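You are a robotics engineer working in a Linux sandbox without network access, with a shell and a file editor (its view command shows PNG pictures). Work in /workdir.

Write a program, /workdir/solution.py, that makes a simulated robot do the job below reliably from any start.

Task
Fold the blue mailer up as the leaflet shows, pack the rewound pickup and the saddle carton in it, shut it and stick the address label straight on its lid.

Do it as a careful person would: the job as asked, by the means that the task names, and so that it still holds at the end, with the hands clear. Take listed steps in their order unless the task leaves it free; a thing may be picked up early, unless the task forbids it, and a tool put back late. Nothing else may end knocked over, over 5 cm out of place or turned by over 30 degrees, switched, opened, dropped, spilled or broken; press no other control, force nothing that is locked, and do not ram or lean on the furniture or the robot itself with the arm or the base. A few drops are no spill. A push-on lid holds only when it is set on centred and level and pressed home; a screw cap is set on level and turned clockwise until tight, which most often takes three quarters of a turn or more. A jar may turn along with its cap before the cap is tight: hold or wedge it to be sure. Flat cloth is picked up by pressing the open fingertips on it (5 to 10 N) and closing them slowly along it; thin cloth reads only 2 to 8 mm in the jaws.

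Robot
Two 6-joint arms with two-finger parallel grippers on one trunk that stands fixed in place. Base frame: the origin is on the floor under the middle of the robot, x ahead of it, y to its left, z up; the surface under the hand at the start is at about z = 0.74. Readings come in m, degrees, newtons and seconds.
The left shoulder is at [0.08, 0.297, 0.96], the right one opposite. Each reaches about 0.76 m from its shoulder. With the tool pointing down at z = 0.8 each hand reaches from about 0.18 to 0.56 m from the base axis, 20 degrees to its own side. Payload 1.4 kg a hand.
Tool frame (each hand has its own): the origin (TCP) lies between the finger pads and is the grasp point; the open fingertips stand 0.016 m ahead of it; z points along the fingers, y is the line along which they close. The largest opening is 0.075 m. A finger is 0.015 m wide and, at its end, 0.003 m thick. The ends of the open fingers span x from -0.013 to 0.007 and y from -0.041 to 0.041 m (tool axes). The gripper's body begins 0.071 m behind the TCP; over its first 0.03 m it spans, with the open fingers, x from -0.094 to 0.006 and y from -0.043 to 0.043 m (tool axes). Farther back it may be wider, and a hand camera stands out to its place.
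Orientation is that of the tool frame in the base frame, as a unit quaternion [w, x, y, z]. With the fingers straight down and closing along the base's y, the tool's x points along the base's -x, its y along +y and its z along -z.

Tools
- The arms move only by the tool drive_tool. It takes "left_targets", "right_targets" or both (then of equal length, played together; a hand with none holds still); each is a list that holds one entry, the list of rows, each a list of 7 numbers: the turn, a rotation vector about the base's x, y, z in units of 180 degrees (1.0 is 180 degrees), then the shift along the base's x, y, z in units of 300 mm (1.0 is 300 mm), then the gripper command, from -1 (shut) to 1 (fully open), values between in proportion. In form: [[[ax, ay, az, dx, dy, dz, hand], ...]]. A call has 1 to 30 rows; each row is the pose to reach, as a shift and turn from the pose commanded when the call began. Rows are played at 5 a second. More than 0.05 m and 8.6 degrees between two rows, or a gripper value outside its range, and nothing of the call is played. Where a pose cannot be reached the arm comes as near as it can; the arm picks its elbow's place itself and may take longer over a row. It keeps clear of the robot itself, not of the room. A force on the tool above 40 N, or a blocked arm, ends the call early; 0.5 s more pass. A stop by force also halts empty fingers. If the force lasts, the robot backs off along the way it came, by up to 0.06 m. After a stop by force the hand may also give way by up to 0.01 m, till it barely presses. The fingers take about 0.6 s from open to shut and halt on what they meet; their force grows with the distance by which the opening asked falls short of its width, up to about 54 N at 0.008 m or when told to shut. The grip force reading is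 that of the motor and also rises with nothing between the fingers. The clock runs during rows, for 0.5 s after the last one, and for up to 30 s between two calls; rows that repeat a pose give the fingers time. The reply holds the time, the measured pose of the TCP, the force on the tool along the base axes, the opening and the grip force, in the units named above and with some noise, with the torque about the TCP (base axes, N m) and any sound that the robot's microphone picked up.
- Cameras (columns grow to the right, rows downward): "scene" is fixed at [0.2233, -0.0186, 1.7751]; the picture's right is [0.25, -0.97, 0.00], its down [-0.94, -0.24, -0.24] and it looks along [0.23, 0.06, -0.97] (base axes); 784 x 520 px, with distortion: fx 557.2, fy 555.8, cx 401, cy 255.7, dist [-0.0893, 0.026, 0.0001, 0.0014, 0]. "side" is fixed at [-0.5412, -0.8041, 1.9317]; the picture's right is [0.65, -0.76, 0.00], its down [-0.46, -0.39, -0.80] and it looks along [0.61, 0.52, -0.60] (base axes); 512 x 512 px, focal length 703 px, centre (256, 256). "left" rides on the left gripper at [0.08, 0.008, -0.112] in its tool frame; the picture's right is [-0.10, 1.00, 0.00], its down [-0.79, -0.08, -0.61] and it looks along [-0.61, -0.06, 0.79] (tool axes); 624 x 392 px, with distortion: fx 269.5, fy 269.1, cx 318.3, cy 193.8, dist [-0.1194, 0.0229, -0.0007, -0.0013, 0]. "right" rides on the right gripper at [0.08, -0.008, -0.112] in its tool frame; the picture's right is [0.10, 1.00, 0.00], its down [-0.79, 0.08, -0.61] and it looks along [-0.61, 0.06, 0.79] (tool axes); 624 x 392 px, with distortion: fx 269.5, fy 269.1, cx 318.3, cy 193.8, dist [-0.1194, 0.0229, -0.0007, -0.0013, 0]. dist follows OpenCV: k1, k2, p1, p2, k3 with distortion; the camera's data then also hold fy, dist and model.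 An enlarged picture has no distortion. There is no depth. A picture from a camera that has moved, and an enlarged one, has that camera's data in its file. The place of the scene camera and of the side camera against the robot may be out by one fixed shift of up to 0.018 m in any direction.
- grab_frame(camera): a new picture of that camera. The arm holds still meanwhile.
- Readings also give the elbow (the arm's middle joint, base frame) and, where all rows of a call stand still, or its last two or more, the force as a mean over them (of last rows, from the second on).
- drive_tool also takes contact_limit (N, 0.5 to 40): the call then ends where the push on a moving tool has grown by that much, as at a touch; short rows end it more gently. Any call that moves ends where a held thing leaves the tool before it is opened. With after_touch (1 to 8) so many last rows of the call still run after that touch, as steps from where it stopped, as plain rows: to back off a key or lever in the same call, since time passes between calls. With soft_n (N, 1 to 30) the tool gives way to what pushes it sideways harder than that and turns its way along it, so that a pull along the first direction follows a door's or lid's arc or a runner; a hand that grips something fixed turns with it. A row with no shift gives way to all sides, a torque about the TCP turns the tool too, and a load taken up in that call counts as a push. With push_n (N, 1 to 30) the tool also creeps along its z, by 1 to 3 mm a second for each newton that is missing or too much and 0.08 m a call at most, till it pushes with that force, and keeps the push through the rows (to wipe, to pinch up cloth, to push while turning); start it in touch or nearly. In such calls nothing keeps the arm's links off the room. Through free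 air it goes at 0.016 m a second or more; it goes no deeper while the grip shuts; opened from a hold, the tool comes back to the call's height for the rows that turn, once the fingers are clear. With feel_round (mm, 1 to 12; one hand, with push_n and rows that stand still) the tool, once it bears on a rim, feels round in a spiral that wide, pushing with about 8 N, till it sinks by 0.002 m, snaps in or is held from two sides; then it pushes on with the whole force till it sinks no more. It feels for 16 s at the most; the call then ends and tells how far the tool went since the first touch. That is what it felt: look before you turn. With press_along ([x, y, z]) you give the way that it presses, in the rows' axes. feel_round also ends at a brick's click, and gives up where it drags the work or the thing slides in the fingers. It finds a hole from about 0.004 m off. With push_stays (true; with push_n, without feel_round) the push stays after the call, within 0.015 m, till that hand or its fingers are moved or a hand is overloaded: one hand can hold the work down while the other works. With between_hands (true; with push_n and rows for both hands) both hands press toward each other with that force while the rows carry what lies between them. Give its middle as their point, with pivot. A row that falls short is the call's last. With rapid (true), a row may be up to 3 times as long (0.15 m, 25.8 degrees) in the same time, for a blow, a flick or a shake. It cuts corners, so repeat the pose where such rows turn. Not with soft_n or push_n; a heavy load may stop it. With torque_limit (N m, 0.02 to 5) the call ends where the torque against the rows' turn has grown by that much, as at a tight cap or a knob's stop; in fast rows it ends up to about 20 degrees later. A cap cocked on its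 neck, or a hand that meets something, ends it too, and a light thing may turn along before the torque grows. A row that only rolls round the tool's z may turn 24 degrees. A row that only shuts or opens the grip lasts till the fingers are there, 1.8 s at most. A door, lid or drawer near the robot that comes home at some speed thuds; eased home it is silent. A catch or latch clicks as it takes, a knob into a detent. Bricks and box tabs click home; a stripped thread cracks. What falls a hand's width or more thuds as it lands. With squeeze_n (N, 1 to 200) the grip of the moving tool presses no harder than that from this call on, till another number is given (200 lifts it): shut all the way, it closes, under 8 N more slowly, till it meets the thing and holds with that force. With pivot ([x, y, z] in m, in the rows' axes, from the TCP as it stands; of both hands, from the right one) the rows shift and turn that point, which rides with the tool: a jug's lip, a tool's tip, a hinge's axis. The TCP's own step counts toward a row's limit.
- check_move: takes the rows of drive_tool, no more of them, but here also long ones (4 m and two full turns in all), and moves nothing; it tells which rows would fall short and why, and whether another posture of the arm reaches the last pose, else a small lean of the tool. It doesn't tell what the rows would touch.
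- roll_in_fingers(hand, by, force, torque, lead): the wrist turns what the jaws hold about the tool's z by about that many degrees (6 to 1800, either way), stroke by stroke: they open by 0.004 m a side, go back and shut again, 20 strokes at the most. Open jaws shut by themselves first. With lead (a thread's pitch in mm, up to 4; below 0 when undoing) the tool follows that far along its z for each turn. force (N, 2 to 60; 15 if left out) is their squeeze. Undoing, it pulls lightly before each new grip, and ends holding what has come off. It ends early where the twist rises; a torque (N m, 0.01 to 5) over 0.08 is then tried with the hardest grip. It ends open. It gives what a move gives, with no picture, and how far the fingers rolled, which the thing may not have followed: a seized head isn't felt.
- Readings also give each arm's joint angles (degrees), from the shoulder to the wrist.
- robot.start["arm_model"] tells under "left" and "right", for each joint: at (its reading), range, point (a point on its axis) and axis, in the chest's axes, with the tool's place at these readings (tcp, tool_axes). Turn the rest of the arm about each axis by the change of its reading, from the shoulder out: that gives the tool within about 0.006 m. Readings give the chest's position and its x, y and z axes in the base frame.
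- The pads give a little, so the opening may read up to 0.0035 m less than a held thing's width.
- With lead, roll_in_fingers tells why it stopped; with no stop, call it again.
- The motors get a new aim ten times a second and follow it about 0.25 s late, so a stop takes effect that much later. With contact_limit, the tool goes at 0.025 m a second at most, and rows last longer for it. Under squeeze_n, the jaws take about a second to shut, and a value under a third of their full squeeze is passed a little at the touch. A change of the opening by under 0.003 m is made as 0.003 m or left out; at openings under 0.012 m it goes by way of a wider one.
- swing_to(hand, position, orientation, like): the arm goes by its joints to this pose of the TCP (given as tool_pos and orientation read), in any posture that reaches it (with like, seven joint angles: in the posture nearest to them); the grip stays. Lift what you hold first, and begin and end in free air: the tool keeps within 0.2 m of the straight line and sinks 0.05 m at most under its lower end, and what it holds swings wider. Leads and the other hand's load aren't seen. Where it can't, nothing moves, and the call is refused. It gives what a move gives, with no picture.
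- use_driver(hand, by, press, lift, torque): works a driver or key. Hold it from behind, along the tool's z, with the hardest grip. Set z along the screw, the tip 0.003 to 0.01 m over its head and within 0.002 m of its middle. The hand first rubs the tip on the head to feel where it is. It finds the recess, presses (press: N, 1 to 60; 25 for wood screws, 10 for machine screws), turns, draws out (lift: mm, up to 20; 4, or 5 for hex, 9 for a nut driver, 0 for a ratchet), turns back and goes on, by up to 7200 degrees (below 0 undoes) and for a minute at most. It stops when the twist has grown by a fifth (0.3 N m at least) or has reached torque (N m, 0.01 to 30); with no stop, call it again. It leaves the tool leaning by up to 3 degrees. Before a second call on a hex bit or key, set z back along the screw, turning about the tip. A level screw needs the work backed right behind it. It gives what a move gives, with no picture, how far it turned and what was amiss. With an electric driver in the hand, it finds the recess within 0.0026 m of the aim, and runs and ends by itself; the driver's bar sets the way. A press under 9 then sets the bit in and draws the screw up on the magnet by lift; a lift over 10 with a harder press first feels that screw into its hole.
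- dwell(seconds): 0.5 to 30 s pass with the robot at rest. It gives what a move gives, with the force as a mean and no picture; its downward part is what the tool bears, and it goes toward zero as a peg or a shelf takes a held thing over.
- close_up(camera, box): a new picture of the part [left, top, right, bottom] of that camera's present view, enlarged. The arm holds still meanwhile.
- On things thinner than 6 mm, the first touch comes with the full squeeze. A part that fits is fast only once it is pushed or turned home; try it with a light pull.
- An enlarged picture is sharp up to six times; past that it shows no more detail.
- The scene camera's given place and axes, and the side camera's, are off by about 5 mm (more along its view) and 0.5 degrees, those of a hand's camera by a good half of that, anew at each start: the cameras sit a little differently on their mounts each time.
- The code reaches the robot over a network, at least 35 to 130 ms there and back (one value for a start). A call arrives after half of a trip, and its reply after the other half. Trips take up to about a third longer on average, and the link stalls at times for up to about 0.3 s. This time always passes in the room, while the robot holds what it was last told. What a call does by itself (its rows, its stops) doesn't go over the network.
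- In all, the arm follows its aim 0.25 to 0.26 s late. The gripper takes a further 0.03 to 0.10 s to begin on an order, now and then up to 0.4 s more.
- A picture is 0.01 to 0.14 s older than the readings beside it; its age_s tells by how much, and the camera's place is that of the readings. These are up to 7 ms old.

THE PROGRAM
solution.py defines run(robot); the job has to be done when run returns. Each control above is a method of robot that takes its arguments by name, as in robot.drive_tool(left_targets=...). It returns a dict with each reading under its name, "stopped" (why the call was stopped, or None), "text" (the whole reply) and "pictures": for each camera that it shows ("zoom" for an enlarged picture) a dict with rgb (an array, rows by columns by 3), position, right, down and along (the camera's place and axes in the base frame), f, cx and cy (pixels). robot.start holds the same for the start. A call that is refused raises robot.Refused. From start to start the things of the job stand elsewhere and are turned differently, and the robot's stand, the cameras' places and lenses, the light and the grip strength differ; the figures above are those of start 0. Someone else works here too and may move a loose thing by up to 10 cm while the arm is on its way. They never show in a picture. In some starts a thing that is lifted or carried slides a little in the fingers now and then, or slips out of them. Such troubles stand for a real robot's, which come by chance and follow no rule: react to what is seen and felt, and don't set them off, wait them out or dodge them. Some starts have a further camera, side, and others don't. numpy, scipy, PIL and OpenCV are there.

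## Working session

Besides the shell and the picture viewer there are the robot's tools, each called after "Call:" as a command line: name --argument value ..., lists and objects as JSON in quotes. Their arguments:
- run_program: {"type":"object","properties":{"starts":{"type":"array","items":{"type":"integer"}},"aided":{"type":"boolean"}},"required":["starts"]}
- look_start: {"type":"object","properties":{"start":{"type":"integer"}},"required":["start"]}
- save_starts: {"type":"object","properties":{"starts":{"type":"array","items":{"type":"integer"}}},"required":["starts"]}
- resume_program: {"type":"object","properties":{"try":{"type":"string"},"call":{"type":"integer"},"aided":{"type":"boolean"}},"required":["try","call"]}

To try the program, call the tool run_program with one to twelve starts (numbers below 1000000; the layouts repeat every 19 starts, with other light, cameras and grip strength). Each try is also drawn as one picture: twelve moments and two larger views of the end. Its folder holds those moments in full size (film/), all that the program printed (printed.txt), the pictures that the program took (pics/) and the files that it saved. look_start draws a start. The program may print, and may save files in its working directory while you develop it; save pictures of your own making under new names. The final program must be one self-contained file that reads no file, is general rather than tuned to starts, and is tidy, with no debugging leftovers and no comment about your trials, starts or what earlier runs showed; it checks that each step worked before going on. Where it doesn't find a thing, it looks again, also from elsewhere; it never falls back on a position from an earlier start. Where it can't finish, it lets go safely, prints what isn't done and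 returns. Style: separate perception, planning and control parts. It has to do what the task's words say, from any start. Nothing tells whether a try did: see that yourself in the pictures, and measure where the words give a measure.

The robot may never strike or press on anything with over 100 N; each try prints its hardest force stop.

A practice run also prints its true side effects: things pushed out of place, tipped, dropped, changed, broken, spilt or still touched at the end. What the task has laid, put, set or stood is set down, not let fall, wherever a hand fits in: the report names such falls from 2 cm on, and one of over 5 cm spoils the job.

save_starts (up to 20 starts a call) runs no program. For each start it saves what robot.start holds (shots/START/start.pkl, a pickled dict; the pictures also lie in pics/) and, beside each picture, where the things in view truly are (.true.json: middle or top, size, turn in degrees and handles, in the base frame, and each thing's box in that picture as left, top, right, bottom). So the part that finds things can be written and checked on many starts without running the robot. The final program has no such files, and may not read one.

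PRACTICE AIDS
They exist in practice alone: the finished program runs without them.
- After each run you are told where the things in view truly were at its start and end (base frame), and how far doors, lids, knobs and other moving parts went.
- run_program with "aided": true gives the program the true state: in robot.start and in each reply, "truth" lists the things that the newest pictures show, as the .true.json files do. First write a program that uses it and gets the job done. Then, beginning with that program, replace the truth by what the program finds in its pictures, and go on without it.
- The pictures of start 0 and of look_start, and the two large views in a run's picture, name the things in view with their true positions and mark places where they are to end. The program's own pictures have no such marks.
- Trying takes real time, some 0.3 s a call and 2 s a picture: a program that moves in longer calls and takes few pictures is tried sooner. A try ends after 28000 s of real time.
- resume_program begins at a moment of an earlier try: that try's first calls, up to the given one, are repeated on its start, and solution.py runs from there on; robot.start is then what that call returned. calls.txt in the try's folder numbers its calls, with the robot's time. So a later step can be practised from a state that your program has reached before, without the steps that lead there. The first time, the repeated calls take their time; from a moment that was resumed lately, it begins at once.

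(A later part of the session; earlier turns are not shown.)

```bash
cd /workdir && cat src/55_strokes.py
```

```text
# ======================================================================================
# Planning: the strokes that fold the card
# ======================================================================================

def all_attitudes():
    """The hand's axes for every lean up to 72 degrees and every roll."""
    leans = [np.eye(3)] + [turn((cos(way), sin(way), 0), 12 * ring) for ring in range(1, 7)
                           for way in np.arange(0, 360, 360 / (8, 12, 18, 24, 36, 36)[ring - 1])]
    return np.array([lean @ turn(Z, roll) @ DOWN for lean in leans for roll in np.arange(0, 360, 22.5)])


ATTITUDES = all_attitudes()
LEANS = np.degrees(np.arccos(-ATTITUDES[:, 2, 2]))
LIFT_OPENING = 44.0
TUCK_FOLD = 155.0
PIN_FORCE, DRAG = 22.0, 1.2
LATCH_FORCES = (10, 15, 20, 25)
LABEL_FREE, LABEL_DROOP = 71.0, 4.0
OUTER, INNER = -1, 1
TIP_BALLS = HAND_BALLS[HAND_BALLS[:, 2] > -50]


def tip_poses(mailer, point, *normals):
    """Poses of the shut fingers whose tip rests, at a point, on planes with these normals."""
    axes = mailer.frame[:3, :3] @ ATTITUDES
    return pose(point + sum((np.abs(normal @ axes) @ (6.5, 3, 0))[:, None] * normal for normal in normals), axes)


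def grip_axes(panel, slope, slant, sign):
    """Axes, in the flat blank's frame, of a hand that meets a panel's free edge.

    The fingers close across a plane that rises from the crease at the slope, and slant within that plane."""
    back = turn(Z, slant) @ PANELS[panel].outward
    return turn(PANELS[panel].axis, slope) @ np.c_[np.cross(back, sign * Z), sign * Z, -back]


def grip_pose(mailer, panel, tip, slant, sign):
    """The fingers on both faces of a panel, their tips at a point of the flat blank."""
    return mailer.panel_frames()[panel] @ pose((*tip, CARD / 2), grip_axes(panel, 0, slant, sign))


def push_stop(mailer, panel, point, force=0.0, gap=0.0, face=OUTER, finger=0, opening=0.0, touch=(), attitudes=ATTITUDES,
              flank=8.0, **more):
    """One finger (1 or -1), or both shut (0), on a face of a panel, the tip over a point of the flat blank.

    Where the finger leans past the panel's edge, its flank bears on that edge instead, which is avoided beyond some millimetres."""
    frame, outline, axes = mailer.panel_frames()[panel], PANELS[panel], mailer.frame[:3, :3] @ attitudes
    centres, radii = np.split(TIP_BALLS[finger * TIP_BALLS[:, 1] >= 0], [3], 1)
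    balls = centres @ np.swapaxes(frame[:3, :3].T @ axes, 1, 2)
    beside = np.maximum(((balls[..., :2] + point) @ outline.normals.T - outline.limits).max(-1), 0)
    reach = np.sqrt(np.maximum(radii.T ** 2 - beside ** 2, 0))
    depths = np.where((reach > 0) | (radii.T < 1.6), reach - face * balls[..., 2], -np.inf)
    depth = depths.max(1)
    heights = CARD / 2 + face * (CARD / 2 + gap + depth)
    places = apply(frame, np.c_[np.tile(point, (len(depth), 1)), heights]) - finger * opening / 2 * axes[:, :, 1]
    stop = Stop(pose(places, axes), mailer, opening, -face * force * frame[:3, 2], (panel, *touch), **more)
    stop.cost += 1.7 * (1 + attitudes[:, 2, 2]) + ((depth - depths[:, radii[:, 0] < 2].max(1)) / flank) ** 2
    return stop


def bent(mailer, shares, slope):
    """The mailer with a chain of creases bent further, each by its share, until the last panel has a slope."""
    more = max(slope - sum(mailer.angles[name] for name in shares), 0)
    return mailer.folded({name: mailer.angles[name] + share * more for name, share in shares.items()})


def pad_stop(mailer, panel, shares, point, lean, slant, sign, below=0.0, beyond=0.0, press=0.0, lift=0.0,
             opening=LIFT_OPENING, speed=30):
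    """The end of the outer finger's pad at a point of a panel's underside, or below it or farther in."""
    frame = mailer.panel_frames()[panel]
    along = -frame[:3, :3] @ PANELS[panel].outward
    axes = mailer.frame[:3, :3] @ grip_axes(panel, 90 - lean, slant, sign)
    at = apply(frame, (*point, 0)) + beyond * along - below * Z
    at[2] = max(at[2], mailer.frame[2, 3] + 3 * sin(lean) + 6 * abs(sin(slant)))
    return Stop(pose(at + sign * axes[:, 1] * opening / 2, axes), mailer, opening, press * along + lift * frame[:3, 2],
                ("table", *shares), speed=speed, toward=frame[:3, 2])


def pry_stroke(mailer, panel, edge, shares, slope, slant, sign):
    """Press a finger's pad against a cut edge that lies on the table and draw it up by friction."""
    def stop(state, **more):
        return pad_stop(state, panel, shares, edge, 7, slant, sign, **more)

    stops = [stop(mailer, below=-22, beyond=-6, speed=50), stop(mailer, below=9, beyond=-6, lift=-3.5),
             stop(mailer, below=9, beyond=5, press=7, lift=-3.5), stop(mailer, below=9, beyond=5, press=7, lift=-3)]
    stops += [stop(bent(mailer, shares, part * slope), beyond=5, press=7, lift=1.5 + part, speed=10 + 15 * part) for part in (0.1, 0.3, 0.5, 0.75, 1)]
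    raised = stops[-1].mailer
    stops.append(stop(raised, beyond=-10, speed=60))
    stops[-1].mailer = mailer.sprung_back({name: (0.7 if len(shares) == 1 else 1) * raised.angles[name] for name in shares})
    return stops[:4], stops[4:-1], stops[-1:]


def scoop_stroke(mailer, panel, edge, tip, shares, slope, slant, sign):
    """Bring a finger under the edge of a panel that stands a little off the table, slide in and grip it."""
    def stop(state, lean, slanted, point=edge, **more):
        return pad_stop(state, panel, shares, point, lean, slanted * slant, sign, **more)

    stops = [stop(mailer, 12, 0.3, below=-20, beyond=-9, speed=50), stop(mailer, 12, 0.3, below=9, beyond=-9, lift=-1.5),
             stop(mailer, 12, 0.3, below=9, beyond=2, press=4.5, lift=-1.5)]
    for part in (0.4, 0.55, 0.7, 0.85, 1):
        stops.append(stop(bent(mailer, shares, part * slope), 12 + (78 - slope) * (part - 0.25) / 0.75, part,
                          below=4, beyond=4 * part + 2, press=5 - 3 * part, lift=1))
    state = stops[-1].mailer
    stops.append(stop(state, 90 - slope, 1, tip, opening=16))
    stops[-1].ignore = (panel,)
    return stops + [Stop(grip_pose(state, panel, tip, slant, sign), state, 0, touch=("table", *shares), ignore=(panel,), speed=25)]


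def hold_down(mailer, wall, angle, opening):
    """The force with which a hand that turns a wall has to keep the base on the table."""
    return -Z * (0 if opening else 0.7 + mailer.torque(wall, angle) / 80)


def ear_grip(mailer, wall, side, tip, slant, sign):
    """Makes the stops of a hand that holds a wall's ear; the ear may be bent to any angle that leaves it room."""
    s, w, ear = SIDE[side], 1 if wall == "back" else -1, f"{side} {wall} ear"

    def stop(angle, opening=0.0, back=0.0, bends=np.arange(0, 61, 7.5), speed=45):
        bends = np.array([bend for bend in bends if 43.5 * sin(bend - 4) * -cos(angle) < 3.5 * sin(angle)] or [0])
        poses = [grip_pose(mailer.folded({wall: angle, ear: bend}), ear, (s * tip[0], w * tip[1]), s * w * slant, sign)
                 @ pose(-back * Z) for bend in bends]
        return Stop(poses, mailer.folded({wall: angle}), opening, hold_down(mailer, wall, angle, opening),
                    ("table", wall, f"{side} wing"), (ear,), bends ** 2 / 2500, speed)
    return stop


def turn_and_leave(stop, mailer, wall, ear, first, top):
    """Turn a gripped wall to an angle; then back to where it will rest, and let go."""
    rested = mailer.sprung_back({wall: top}, held=True).folded({ear: min(mailer.angles[ear], 8)})
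    rest, bend = rested.angles[wall], mailer.angles[ear] / 2
    there = [stop(angle) for angle in np.linspace(first, top, 2 + int((top - first) / 13))[1:-1]] + [stop(top, bends=[-6 if top < 120 else 0])]
    back = [stop(angle, speed=60) for angle in np.linspace(top, rest, 5)[1:]]
    for part, share in zip(back, (0.75, 0.5, 0.25, 0)):
        part.force = share * there[-1].force - (1 - share) * 0.7 * Z
    leave = [stop(rest, 26, away, np.maximum(bend + np.array([-15, -7, 0, 7]), 0), 60) for away in (0, 22, 45)]
    leave[-1].mailer = rested
    return there, back + leave


def raise_stroke(mailer, wall, side, top, tip, slope, slant, sign):
    """Scoop up an ear and turn its wall up by it: the stops to take hold, to turn, and to leave."""
    s, w, ear = SIDE[side], 1 if wall == "back" else -1, f"{side} {wall} ear"
    take = scoop_stroke(mailer, ear, (s * 127.5, w * 76), (s * tip[0], w * tip[1]), {ear: 1}, slope, s * w * slant, sign)
    mailer = mailer.sprung_back({ear: slope})
    return take, *turn_and_leave(ear_grip(mailer, wall, side, tip, slant, sign), mailer, wall, ear, mailer.angles[wall], top)


def regrip_stroke(mailer, wall, side, top, tip, ahead, slant, sign):
    """Grip the ear of a half-raised wall, the hand some degrees ahead of the wall, and turn the wall on."""
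    ear, stop = f"{side} {wall} ear", ear_grip(mailer, wall, side, tip, slant, sign)
    first, bends = mailer.angles[wall] + ahead, np.maximum(mailer.angles[ear] + np.array([-15, -7, 0, 7]), 0)
    take = [stop(first, opening, away, bends) for opening, away in ((48, 45), (48, 22), (48, 0), (0, 0))]
    for part in take[:-1]:
        part.mailer = mailer
        part.poses[:, :3, 3] += stop(mailer.angles[wall], bends=bends[:1]).pose[:3, 3] - take[-1].pose[:3, 3]
    return take, *turn_and_leave(stop, mailer, wall, ear, first, top)


def edge_hold_stroke(mailer, panel, angle, tip, depth, slant, sign, press):
    """Grip a raised panel, which brings its crease to an angle, just to have a hold on the mailer."""
    def stop(opening, away, state, press=0.0):
        axes = grip_pose(held, panel, tip, slant, sign)[:3, :3]
        return Stop(pose(grip_pose(state, panel, tip, slant, sign)[:3, 3], axes) @ pose(-away * Z), state, opening,
                    -Z * press, ("table", "tuck", *(name for name in PANELS if PANELS[name].parent == panel)), (panel,))

    held = mailer.folded({panel: angle})
    opened = [stop(44, part * depth, mailer) for part in (0, 0.5, 1)]
    return opened[::-1] + [stop(0, 0, held)], [stop(0, 0, held, press)], [stop(0, 0, held)] + opened


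def tipped(mailer, tilt=None):
    """The mailer rocked back until it lies on its lid, with its base and front wall in the air; or part of the way."""
    back = mailer.angles["back"] - (0 if mailer.angles["base"] > 10 else 3)
    return mailer.folded({"back": back, "base": back if tilt is None else tilt})


def tip_stroke(mailer, along):
    """Press the half-raised lid down to the table, where it stays."""
    def press(share, gap=0.0):
        return push_stop(tipped(mailer, share * tipped(mailer).angles["base"]), "lid", (along, 135), gap=gap, face=INNER, speed=45,
                         touch=("table", "back"))
    return [press(0, 14), press(0)], [press(share) for share in (0.3, 0.6, 0.9)], [press(1, 25)]


def lay_stroke(mailer, along, first, top, slant, sign):
    """Grip the front wall of the tipped mailer, the fingers at some slope, and lay the base down with that wall upright."""
    def stop(tilt, slope, opening=0.0, away=0.0, state=None):
        held = mailer.folded({"base": tilt, "front": slope - tilt})
        grip = grip_pose(held, "front", (along, -91), slant, sign)
        grip[:3, 3] = grip_pose(state or held, "front", (along, -91), slant, sign)[:3, 3]
        return Stop(grip @ pose(-away * Z), state or held, opening, -Z * (0 if opening else 0.5 + (slope - tilt) / 40),
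                    ("table", "front", *EARS["front"]), () if opening else ("front",), speed=60)

    mailer = tipped(mailer)
    tilt, rested = mailer.angles["base"], mailer.sprung_back({"front": top}).folded({"base": 0, "back": mailer.angles["back"] + 3})
    take = [stop(tilt, first, opening, away, mailer) for opening, away in ((56, 42), (56, 20), (56, 0), (0, 0))]
    there = [stop(tilt * (1 - share), first + share * (top - first)) for share in (0.25, 0.5, 0.75, 1)]
    return take, there, [stop(0, 76), stop(0, 76, 50, 0, rested), stop(0, 76, 50, 30, rested)]


def front_stroke(mailer, along):
    """Push the half-raised front wall right over."""
    def push(angle, load=1.0, gap=0.0, reach=46):
        return push_stop(mailer.folded({"front": angle}), "front", (along, -HALF_DEPTH - reach), load * mailer.torque("front", angle) / reach,
                         gap, touch=EARS["front"], speed=45)

    now, rest = mailer.angles["front"], mailer.sprung_back({"front": FULL_FOLD}, held=True).angles["front"]
    there = [push(angle) for angle in (60, 76, 92, 108, 124, 137, 147) if angle > now + 4]
    return [push(now, 0, 12), push(now, 0)], there, [push(130, 0.6), push(112, 0.3), push(95, 0), push(rest, 0, 10)]


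def ear_stroke(mailer, wall, side):
    """Push the ear of a raised wall right round; low down, and dragging it down so that the wall stays up."""
    s, w, ear = SIDE[side], 1 if wall == "back" else -1, f"{side} {wall} ear"

    def push(angle, load=0.0, gap=0.0, drag=0.0):
        state = mailer.folded({ear: angle, wall: mailer.angles[wall] + drag * max(84 - mailer.angles[wall], 0)})
        stop = push_stop(state, ear, (s * 117, w * (69 - 6 * drag)), load * mailer.torque(ear, angle) / 37, gap, touch=("table", "base"), flank=1.0, speed=55)
        stop.force[2] -= 1.2 * drag * (load > 0)
        return stop

    now = mailer.angles[ear]
    course = ((25, 2, 0), (50, 2, 0), (75, 1.5, 0.3), (100, 1, 0.7), (120, 1, 1), (138, 0.7, 1), (152, 0.5, 1))
    there = [push(angle, load, 0, drag) for angle, load, drag in course if angle > now + 5]
    return [push(now, 0, 13), push(now)], there, [push(130, 0.5, 0, 1), push(105, 0.1, 0, 1), push(88, 0, 3, 1), push(88, 0, 14)]


def side_creases(side):
    return [f"{side} {part}" for part in ("outer", "top", "inner")]


def side_parts(side):
    return [*side_creases(side), f"{side} front ear", f"{side} back ear"]


def flap_stop(mailer, side, sign, part, reach, wall, hem, lean, opening=0.0, inward=0.0, up=0.0, gap=0.0, speed=35):
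    """The inner finger on a side flap's inner wall, or the outer finger on its outer wall; the fingers close across the creases."""
    s, (outer, top, inner), panel = SIDE[side], side_creases(side), f"{side} {part}"
    ears = [f"{side} {wall} ear" for wall in EARS]
    angles = {outer: wall, top: min(hem, 90), inner: hem - 90} | dict.fromkeys(ears, wall)
    state = mailer.folded({name: max(angle, mailer.angles[name]) for name, angle in angles.items()})
    attitudes = np.array([grip_axes(outer, 90 - lean, s * slant, sign) for slant in range(-40, 11, 10)])
    stop = push_stop(state, panel, (PANELS[panel].hinge[0] + s * reach, 0), 0, gap, OUTER, sign if panel == inner else -sign, opening,
                     ("table", outer, top, inner), attitudes, speed=speed, ignore=(outer, top, inner, *ears) if panel == outer else ())
    stop.force = mailer.direction(-s * inward, 0, up)
    return stop


def stand_stroke(mailer, side, sign):
    """Get a finger under a side flap and lift it, close to its creases, until its outer wall stands."""
    outer, top, inner = side_creases(side)
    stop = functools.partial(flap_stop, mailer.folded({top: 7, inner: 15}), side, sign, "inner")
< truncated lines 253-300 >
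...down=down) for angle, down in zip(np.linspace(TUCK_FOLD, rest, 4)[1:], (3, 2, 0))]
    return take, there, back + [stop(rest, 26, away) for away in (0, 22, 45)]


def wing_stroke(mailer, side):
    """Push a wing of the upright lid right round, low down so that the lid gives little."""
    wing = f"{side} wing"

    def push(angle, load=0.0, gap=0.0, lid=0.0):
        state = mailer.folded({wing: angle, "lid": mailer.angles["lid"] + lid})
        return push_stop(state, wing, (SIDE[side] * 109, 155), load * mailer.torque(wing, angle) / 37, gap, touch=("lid",), flank=2.0, speed=55)

    now = mailer.angles[wing]
    course = ((22, 1, 5), (45, 1, 8), (70, 1, 5), (95, 1, 0), (118, 1, -3), (138, 1, -4), (155, 1, -5))
    there = [push(angle, load, 0, lid) for angle, load, lid in course if angle > now + 5]
    return [push(now, 0, 13), push(now)], there, [push(132, 0.5), push(108, 0.1), push(88, 0, 3), push(88, 0, 14)]


def shut_stroke(mailer, leaning, slant, sign):
    """Wedge lid and tuck between the fingers, lower them until the tuck is behind the front wall, and press the lid home."""
    def stop(lid, lean, depth, opening, press=0.0, down=0.0, gap=0.0):
        frame = mailer.folded({"lid": lid}).panel_frames()["lid"]
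        behind, across = apply(frame, (0, LID_END - depth, -gap)), mailer.direction(0, -cos(leaning * lean), -sin(leaning * lean))
        _, along, inside = apply(inverse(frame), behind + opening * across) - (0, LID_END, CARD)
        tuck = np.clip(np.degrees(np.arctan2(inside, along)), min(mailer.angles["tuck"], 90), 180) if inside > 0 else 90
        back = turn(across, slant) @ np.cross(across, mailer.direction(1, 0))
        axes = np.c_[np.cross(back, sign * across), sign * across, -back]
        return Stop(pose(behind + across * opening / 2 + 6 * abs(sin(slant)) * back, axes), mailer.folded({"lid": lid, "tuck": tuck}),
                    opening, press * frame[:3, 2] - down * Z, ("lid", "tuck", "front"), speed=32, toward=frame[:3, 2])

    now = mailer.angles["lid"]
    take = [stop(now, now / 2, *row) for row in ((-26, 42, 0, 0, 6), (0, 41, 0, 0, 5), (17, 37, 0, 2, 3), (30, 31, 0, 3))]
    lower = [stop(*row) for row in ((14, 6, 32, 31, 2, 3.5), (28, 14, 33, 31, 3, 2.5), (42, 22, 34, 31, 3, 1), (56, 29, 35, 31, 3), (68, 34, 35, 32, 3), (76, 36, 35, 34, 3))
             if row[0] > now + 5]
    home = [stop(*row) for row in ((76, 22, 34, 42, 3), (78, 8, 31, 52, 3), (84, 0, 28, 60, 3), (96, 0, 26, 60, 8))]
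    return take, lower + home, [stop(90, 0, 26, 60), stop(90, 0, 26, 60, gap=25)]


def spots_near(x, y, xs, ys):
    """Places to hold the card down, each with a cost for its distance from the best."""
    return [(a, b, np.hypot(a - x, b - y) / 30) for a in xs for b in ys]


def ear_spots(wall, side):
    s, w = SIDE[side], 1 if wall == "back" else -1
    return spots_near(-s * 10, w * 10, [-s * x for x in (10, 35, 50)], [w * y for y in (-15, 10)])


def far_spots(side):
    return spots_near(-SIDE[side] * 45, 0, [-SIDE[side] * x for x in (25, 45, 60)], (-18, 0, 18))


def pry_ways(mailer, panel):
    """Ways to lift an ear or a side flap that lies on the table, so that it stays a little off it."""
    side, part = panel.split()[:2]
    s = SIDE[side]
    if part in EARS:
        edges, shares, slope, spots = [(s * 127.5, 76 if part == "back" else -76)], {panel: 1}, 42, ear_spots(part, side)
    else:
        edges, shares, slope, spots = [(s * 204.3, y) for y in (-22, 22)], dict(zip(side_creases(side), (0.03, 0.34, 0.63))), 64, far_spots(side)
    return [Way(side, abs(slant) / 10, pry_stroke, panel, edge, shares, slope, slant, sign, spots=spots, pushes=True)
            for edge in edges for slant in (0, 20, -20) for sign in (1, -1)]


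def raise_ways(mailer):
    return [Way(hand, (100 - top) / 10, raise_stroke, "back", hand, top, (109, 88), 45, slant, SIDE[hand],
                spots=ear_spots("back", hand), lifts=f"{hand} back ear")
            for hand in HANDS for top in (100, 88) for slant in (31, 34)]


def tip_ways(mailer):
    return [Way(hand, 0, tip_stroke, SIDE[hand] * 45) for hand in HANDS]


def lay_ways(mailer):
    return [Way(hand, (first - 60) / 25 + (100 - top) / 40 + slant / 40, lay_stroke, SIDE[hand] * 32, first, top, SIDE[hand] * slant, sign)
            for hand in HANDS for first in (60, 76) for top in (100, 90) for slant in (0, 22) for sign in (1, -1)]


def front_ways(mailer):
    return [Way(hand, along / 60, front_stroke, SIDE[hand] * along,
                spots=spots_near(0, 15, [-SIDE[hand] * x for x in (0, 15, 30, 45)], (10, 30))) for hand in HANDS for along in (22, 40)]


def overfold_ways(mailer):
    return [Way(hand, ahead / 25 + mailer.angles[f"{OTHER[hand]} back ear"] / 10, regrip_stroke, "back", hand, 143, (111, 85), ahead, slant, -SIDE[hand],
                spots=spots_near(-SIDE[hand] * 120, 0, [-SIDE[hand] * x for x in (120, 135, 165)], (-30, 0)))
            for hand in HANDS for ahead in (12, 22) for slant in (55, 59)]


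def ear_ways(mailer, wall, side):
    return [Way(side, 0, ear_stroke, wall, side, spots=far_spots(side))]


def stand_ways(mailer, side):
    return [Way(side, 0, stand_stroke, side, sign, spots=far_spots(side), lifts=f"{side} inner") for sign in (1, -1)]


def roll_ways(mailer, side):
    """The first side is rolled with the walls braced upright; after that they stand, and the box is held by its front wall."""
    holds = front_hold_ways(mailer, OTHER[side], 10) if mailer.angles[f"{OTHER[side]} inner"] > 70 else brace_ways(mailer, OTHER[side])
    return [Way(side, 0, roll_stroke, side, sign, holds=holds) for sign in (1, -1)]


def front_hold_ways(mailer, hand, press=0.7):
    return [Way(hand, 0.3 + abs(slant - 20) / 50, edge_hold_stroke, "front", np.clip(mailer.angles["front"], 76, 89), (SIDE[hand] * 30, -93), 42,
                SIDE[hand] * slant, sign, press) for slant in (0, 22, 38) for sign in (1, -1)]


def brace_ways(mailer, side):
    return [Way(side, abs(lean - 42) / 8 + abs(swing) / 15, brace_stroke, side, lean, swing) for lean in (42, 34) for swing in (0, 15, -15, 28, -28)]


def tuck_ways(mailer):
    return [Way(hand, abs(slant - 70) / 40, tuck_stroke, hand, slant, sign) for hand in HANDS for slant in (54, 62, 70, 78, 86) for sign in (1, -1)]


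def wing_ways(mailer, side):
    return [Way(side, 0, wing_stroke, side, holds=front_hold_ways(mailer, OTHER[side], 12), pushes=True)]


def shut_ways(mailer):
    return [Way(hand, abs(slant) / 15 + 4 * (1 - leaning), shut_stroke, leaning, slant, sign, pushes=True)
            for hand in HANDS for leaning in (1, 0.8) for slant in (0, 15, -15) for sign in (1, -1)]


def ear_hold_stroke(mailer, wall, side, slant, sign):
    """Scoop up the ear of a flat wall just to have a hold on the mailer."""
    take = raise_stroke(mailer, wall, side, 0, (105, 80), 45, slant, sign)[0]
    held = take[-1]
    leave = [held] + [Stop(held.pose @ pose(-away * Z), held.mailer, 18, touch=held.touch, ignore=held.ignore) for away in (0, 20, 45)]
    leave[-1].mailer = mailer.sprung_back({f"{side} {wall} ear": 45})
    return take, [], leave


def holding_ways(mailer):
    """Ways to take hold of the mailer in order to slide it."""
    ways = []
    for hand, (wall, angle) in itertools.product(HANDS, ((wall, mailer.angles[wall]) for wall in EARS)):
        s = SIDE[hand]
        if angle < 12:
            ways += [Way(hand, 3 + abs(slant) / 30, ear_hold_stroke, wall, hand, slant, s, spots=ear_spots(wall, hand), lifts=f"{hand} {wall} ear")
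                     for slant in (0, 20, -15)]
        elif wall == "front" and angle > 40:
            ways += front_hold_ways(mailer, hand)
    return ways


def carry(stop, goal):
    """Stops that slide the mailer to another place, against its drag, while the hand holds it as at this stop."""
    start = stop.mailer.frame
    count = int(np.ceil(np.linalg.norm((goal - start)[:2, 3]) / 50 + np.linalg.norm(turn_between(start, goal)) / 14 - 0.01))
    stops = [stop.at(blend(start, goal, (i + 1) / count)) for i in range(count)]
    for before, after in zip([stop] + stops, stops):
        after.force += DRAG * unit((after.pose - before.pose)[:3, 3])
    return stops


def thing_stop(mailer, name, frame, pitch, roll, apart, up, opening, speed=55):
    """The fingers across a thing's width, or some way above that."""
    grip = pose((0, 0, 6), turn(Y, pitch) @ turn(Z, roll) @ DOWN)
    stop = Stop(pose(up * Z) @ frame @ grip, mailer, min(SIZES[name][1] + opening, 72), speed=speed,
                touch=("table", "base", "front", "back", "lid", "tuck"), ignore=(name,))
    stop.apart = apart
    return stop


def pick_stroke(mailer, name, start, pitch, roll):
    stop = functools.partial(thing_stop, mailer, name, start, pitch, roll, True)
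    return [stop(55, 30), stop(25, 30), stop(0, 30, 40), stop(0, -7, 30)], [stop(22, -7)], []


def transfer_stroke(mailer, name, start, pitch, roll, goal):
    """Grip a thing; lift it and lower it at a goal, from over the box's walls if that is where it goes; and leave it."""
    in_box = np.linalg.norm(goal[:3, 3] - mailer.point(0, 0)) < 60
    take, lift, _ = pick_stroke(mailer, name, start, pitch, roll)
    stop, high = functools.partial(thing_stop, mailer, name, goal, pitch, roll, not in_box), 72 if in_box else 22
    return take, lift + [stop(high, -7), stop(high / 2, -7), stop(8, -7), stop(-1, -7, 20)], [stop(0, 4, 20), stop(35, 4), stop(75, 4)]


def pick_ways(name, start):
    return [Way(hand, abs(pitch) / 30, pick_stroke, name, start, pitch, roll) for hand in HANDS for roll in (0, 180) for pitch in (0, 14, -14, 26, -26)]


def transfer_ways(picks, goals):
    """Ways to take a thing to one of some (pose, cost) goals after one of some ways to pick it up."""
    return [Way(pick.hand, pick.cost + cost, transfer_stroke, *pick.details, goal @ pose(axes=turn(Z, flip)))
            for pick in picks for goal, cost in goals for flip in (0, 180)]


def berths(mailer, name):
    """Where a thing is set down in the box, as (pose, cost); tilted a little for the hand to clear the lid."""
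    rows = {"carton": ((19, 17), (19, 23)), "pickup": ((-15, 4), (-13, 8))}[name]
    return [(mailer.frame @ pose((0, y, CARD + SIZES[name][1] / 2 * sin(tilt)), turn(X, tilt)), i / 2) for i, (y, tilt) in enumerate(rows)]


def label_stop(mailer, label, grip, tip, opening=0.0, away=0.0, speed=40):
    """The fingers, at a slope and a slant, on the near end of a label; their tips at a point in the frame where it lies."""
    slope, slant, sign = grip
    across = turn(X, -slope) @ Z
    back = turn(across, slant) @ turn(X, -slope) @ -Y
    axes = np.c_[np.cross(back, sign * across), sign * across, -back]
    return Stop(label @ pose(tip + (away + 6 * abs(sin(slant))) * back, axes), mailer, opening, touch=("lid",), ignore=("feeder",), speed=speed)


def peel_stroke(mailer, label, grip):
    """Grip the end of the label that overhangs the feeder, and peel the label off."""
    def stop(lifted, *more, up=0.0):
        stop = label_stop(mailer, label, grip, (0, lifted - 40, up) - (lifted - 16) * turn(X, -grip[0]) @ Y, *more)
        stop.apart = True
        return stop

    return [stop(25, 52, 45), stop(25, 52, 20), stop(25, 52), stop(25, 0, 0, 25)], [stop(45), stop(65), stop(80)], [stop(80, up=45)]


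def hanging_label(grip, up):
    """The pose, in the mailer's frame, of the held label with its far end some way above where that is to be stuck."""
    return pose(np.add(LABEL_ON_LID, (0, 40, up)), turn(X, -grip[0] - LABEL_DROOP)) @ pose(-40 * Y)


def stick_stroke(mailer, grip, amiss=np.eye(4)):
    """Set the far end of the held label on the lid, lower the rest about it, and draw the fingers out.

    Amiss is how the label hangs off its expected place, in the mailer's frame."""
    def stop(slope, *more, up=0.0):
        chord = LABEL_FREE * (1 - 0.1 * np.radians(hanging - slope) ** 2)
        return label_stop(mailer, mailer.frame @ inverse(amiss) @ pose(LABEL_ON_LID), grip, (0, 40, up) - chord * turn(X, -slope) @ Y, *more)

    hanging = grip[0] + LABEL_DROOP
    there = [stop(slope) for slope in np.linspace(hanging, 12, 5)]
    return [stop(hanging, up=30), stop(hanging, up=6)], there, [stop(12, 8, away) for away in (0, 14, 28, 50)]


def press_stroke(mailer, spots, pitch, roll):
    """Press on the lid at some spots (x, y, the fingers' opening), one after the other."""
    def stop(x, y, opening, up, force=0.0):
        axes = turn(X, pitch) @ turn(Z, roll) @ DOWN
        return Stop(mailer.frame @ pose((x, y, LID_TOP + up + 6 * abs(sin(pitch))), axes), shut, opening, -force * Z, ("lid", "tuck"), speed=60)

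    shut = mailer.folded({"lid": 91, "tuck": 89})
    presses = [stop(*spot, *press) for spot in spots for press in ((9,), (0, 4), (0, 10), (0, 10), (9,))]
    return [stop(*spots[0], 60)], presses, [stop(*spots[-1], 60)]


def peel_ways(label):
    return [Way("right", abs(slope - 42) / 10 + abs(slant) / 20, peel_stroke, label, (slope, slant, sign))
            for slope in (36, 45, 54) for slant in (0, 20, -20) for sign in (1, -1)]


def stick_ways(mailer, peels):
    return [Way("right", peel.cost, stick_stroke, peel.details[1], spots=spots_near(20, 18, (5, 20), (10, 25))) for peel in peels]


def press_ways(mailer, spots):
    return [Way(hand, abs(pitch) / 20 + (hand == "right"), press_stroke, spots, pitch, roll) for hand in HANDS for pitch in (0, 15, 28) for roll in (90, -90)]


def lying_flat(mailer):
    return [name for name in PANELS if abs(mailer.panel_frames()[name][2, 2]) > 0.995]


def pin_stop(mailer, spots, aside=0.0):
    """The stop of a hand that holds the card down, at best leaning aside (along X) by some degrees; spots are (x, y, cost)."""
    steep = LEANS < 50
    leaning = 2.7 * ((ATTITUDES[steep, :2, 2] + (sin(aside), 0)) ** 2).sum(1) * (3 if aside else 1)
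    cost = np.concatenate([leaning + extra for _, _, extra in spots])
    poses = np.concatenate([tip_poses(mailer, mailer.point(x, y, LID_TOP if mailer.angles["lid"] > 80 else CARD), Z)[steep] for x, y, _ in spots])
    return Stop(poses, mailer, 0, -PIN_FORCE * Z, ("table", *lying_flat(mailer)), cost=cost, speed=30)


def plan_pin(arm, room, stop, states, others):
    """Choose a pinning pose that is clear of the other arm and of the mailer in all its states."""
    order = np.argsort(stop.cost)
    best = np.inf
    for first in range(0, len(order), 400):
        chosen = order[first:first + 400]
        if stop.cost[chosen[0]] > best:
            break
        cost = rate(arm, room, stop, chosen, others)
        for state in states:
            chosen, cost = chosen[np.isfinite(cost)], cost[np.isfinite(cost)]
            cost = np.maximum(cost, rate(arm, room, Stop(stop.poses, state, stop.opening, touch=stop.touch), chosen, None))
        cost += stop.cost[chosen]
        if cost.min(initial=np.inf) < best:
            best, stop.pose = cost.min(), stop.poses[chosen[cost.argmin()]]
    return best
```

```bash
cd /workdir && sed -n 250,302p src/55_strokes.py
```

```text
    """Get a finger under a side flap and lift it, close to its creases, until its outer wall stands."""
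    outer, top, inner = side_creases(side)
    stop = functools.partial(flap_stop, mailer.folded({top: 7, inner: 15}), side, sign, "inner")
    take = [stop(72, 0, 0, 56, gap=14), stop(44, 0, 0, 58, gap=2)]
    there = [stop(*row) for row in ((33, 10, 36, 58, 0, 0.5, 1), (21, 22, 42, 60, 0, 1, 1), (13, 40, 45, 60, 0, 2, 0.5),
                                    (13, 62, 48, 60, 0, 2, 0), (13, 78, 50, 60, 0, 2, -0.5), (13, 90, 52, 60, 0, 2, -1))]
    back = [stop(13, 70, 40, 60, speed=60), stop(13, 48, 30, 60, gap=12, speed=60)]
    back[-1].mailer = back[-1].mailer.folded({outer: 50, top: 10, inner: 20})
    return take, there, back


def roll_stroke(mailer, side, sign):
    """Back a side flap's outer wall with one finger, curl the flap over the ears with the other, and pinch it home."""
    stop = functools.partial(flap_stop, mailer.folded({wall: max(mailer.angles[wall], 86) for wall in EARS}), side, sign)
    take = [stop("inner", 13, 0, 0, 60, gap=12), stop("inner", 13, 0, 0, 60)]
    lift = [stop("inner", 13, 64, 42, 60, 12, 1.5, -0.5), stop("inner", 13, 80, 48, 60, 34, 2, -1)]
    curl = [stop("outer", *row) for row in ((37, 90, 50, 60, 40, 2.5, -1), (37, 90, 67, 48, 44, 2.5, -2), (37, 90, 85, 32, 46, 2.5, -2),
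                                            (37, 90, 104, 16, 46, 2, -3), (35, 90, 122, 0, 42, 0, -3), (28, 90, 145, 0, 31, -1, -3),
                                            (27, 90, 165, 0, 20, 0, 2), (27, 90, 180, 0, 10, 0, 2))]
    curl[-1].peak = -LATCH_FORCES[-2] * Z
    leave = [stop("outer", 25, 90, 180, 0, 22, gap=6.5) for _ in range(2)]
    leave[1].poses = pose(62 * Z) @ leave[1].poses
    return take, lift + curl, leave


def brace_stroke(mailer, side, lean, swing):
    """Lay the slanting edges of the open fingers on both ears of one side and press them down, which stands the walls upright."""
    s = SIDE[side]
    axes = mailer.frame[:3, :3] @ turn(Z, swing) @ turn(Y, s * lean) @ turn(Z, 90 - 90 * s) @ DOWN

    def stop(share, force, up=0.0, speed=30):
        state = mailer.folded({wall: mailer.angles[wall] + share * (91 - mailer.angles[wall]) for wall in EARS})
        front, back = (apply(state.panel_frames()[f"{side} {wall} ear"], (s * 116, w * 98.3, CARD / 2)) for wall, w in zip(EARS, (-1, 1)))
        opening = np.clip((back - front) @ mailer.direction(0, 1) - 8, 0, FULL_OPENING)
        return Stop(pose((front + back) / 2 + up * Z + axes @ (15, 0, 9), axes), state, opening, -force * Z,
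                    ignore=[f"{side} {wall} ear" for wall in EARS], speed=speed)

    return [stop(0, 0, 18), stop(0, 3)], [stop(0, 7), stop(0.5, 9), stop(1, 12)], [stop(1, 0, 4), stop(1, 0, 25, 60)]


def tuck_stroke(mailer, side, slant, sign):
    """Grip the tuck from one side and roll it right over, bearing down on the upright lid so that the box stays put."""
    def stop(angle, opening=0.0, away=0.0, down=0.0):
        state = mailer.folded({"tuck": angle})
        grip = grip_pose(state, "tuck", (SIDE[side] * 43, LID_END + 34), -SIDE[side] * slant, sign)
        return Stop(grip @ pose(-away * Z), state, opening, -down * Z, ("lid", "tuck"), () if opening else ("tuck", f"{side} wing"), speed=45)

    now, rest = mailer.angles["tuck"], mailer.sprung_back({"tuck": TUCK_FOLD}, held=True).angles["tuck"]
    take = [stop(now, 44, away) for away in (45, 22, 0)] + [stop(now)]
    there = [stop(angle, down=3.5) for angle in np.linspace(now, TUCK_FOLD, 8)]
    back = [stop(angle, down=down) for angle, down in zip(np.linspace(TUCK_FOLD, rest, 4)[1:], (3, 2, 0))]
    return take, there, back + [stop(rest, 26, away) for away in (0, 22, 45)]
```

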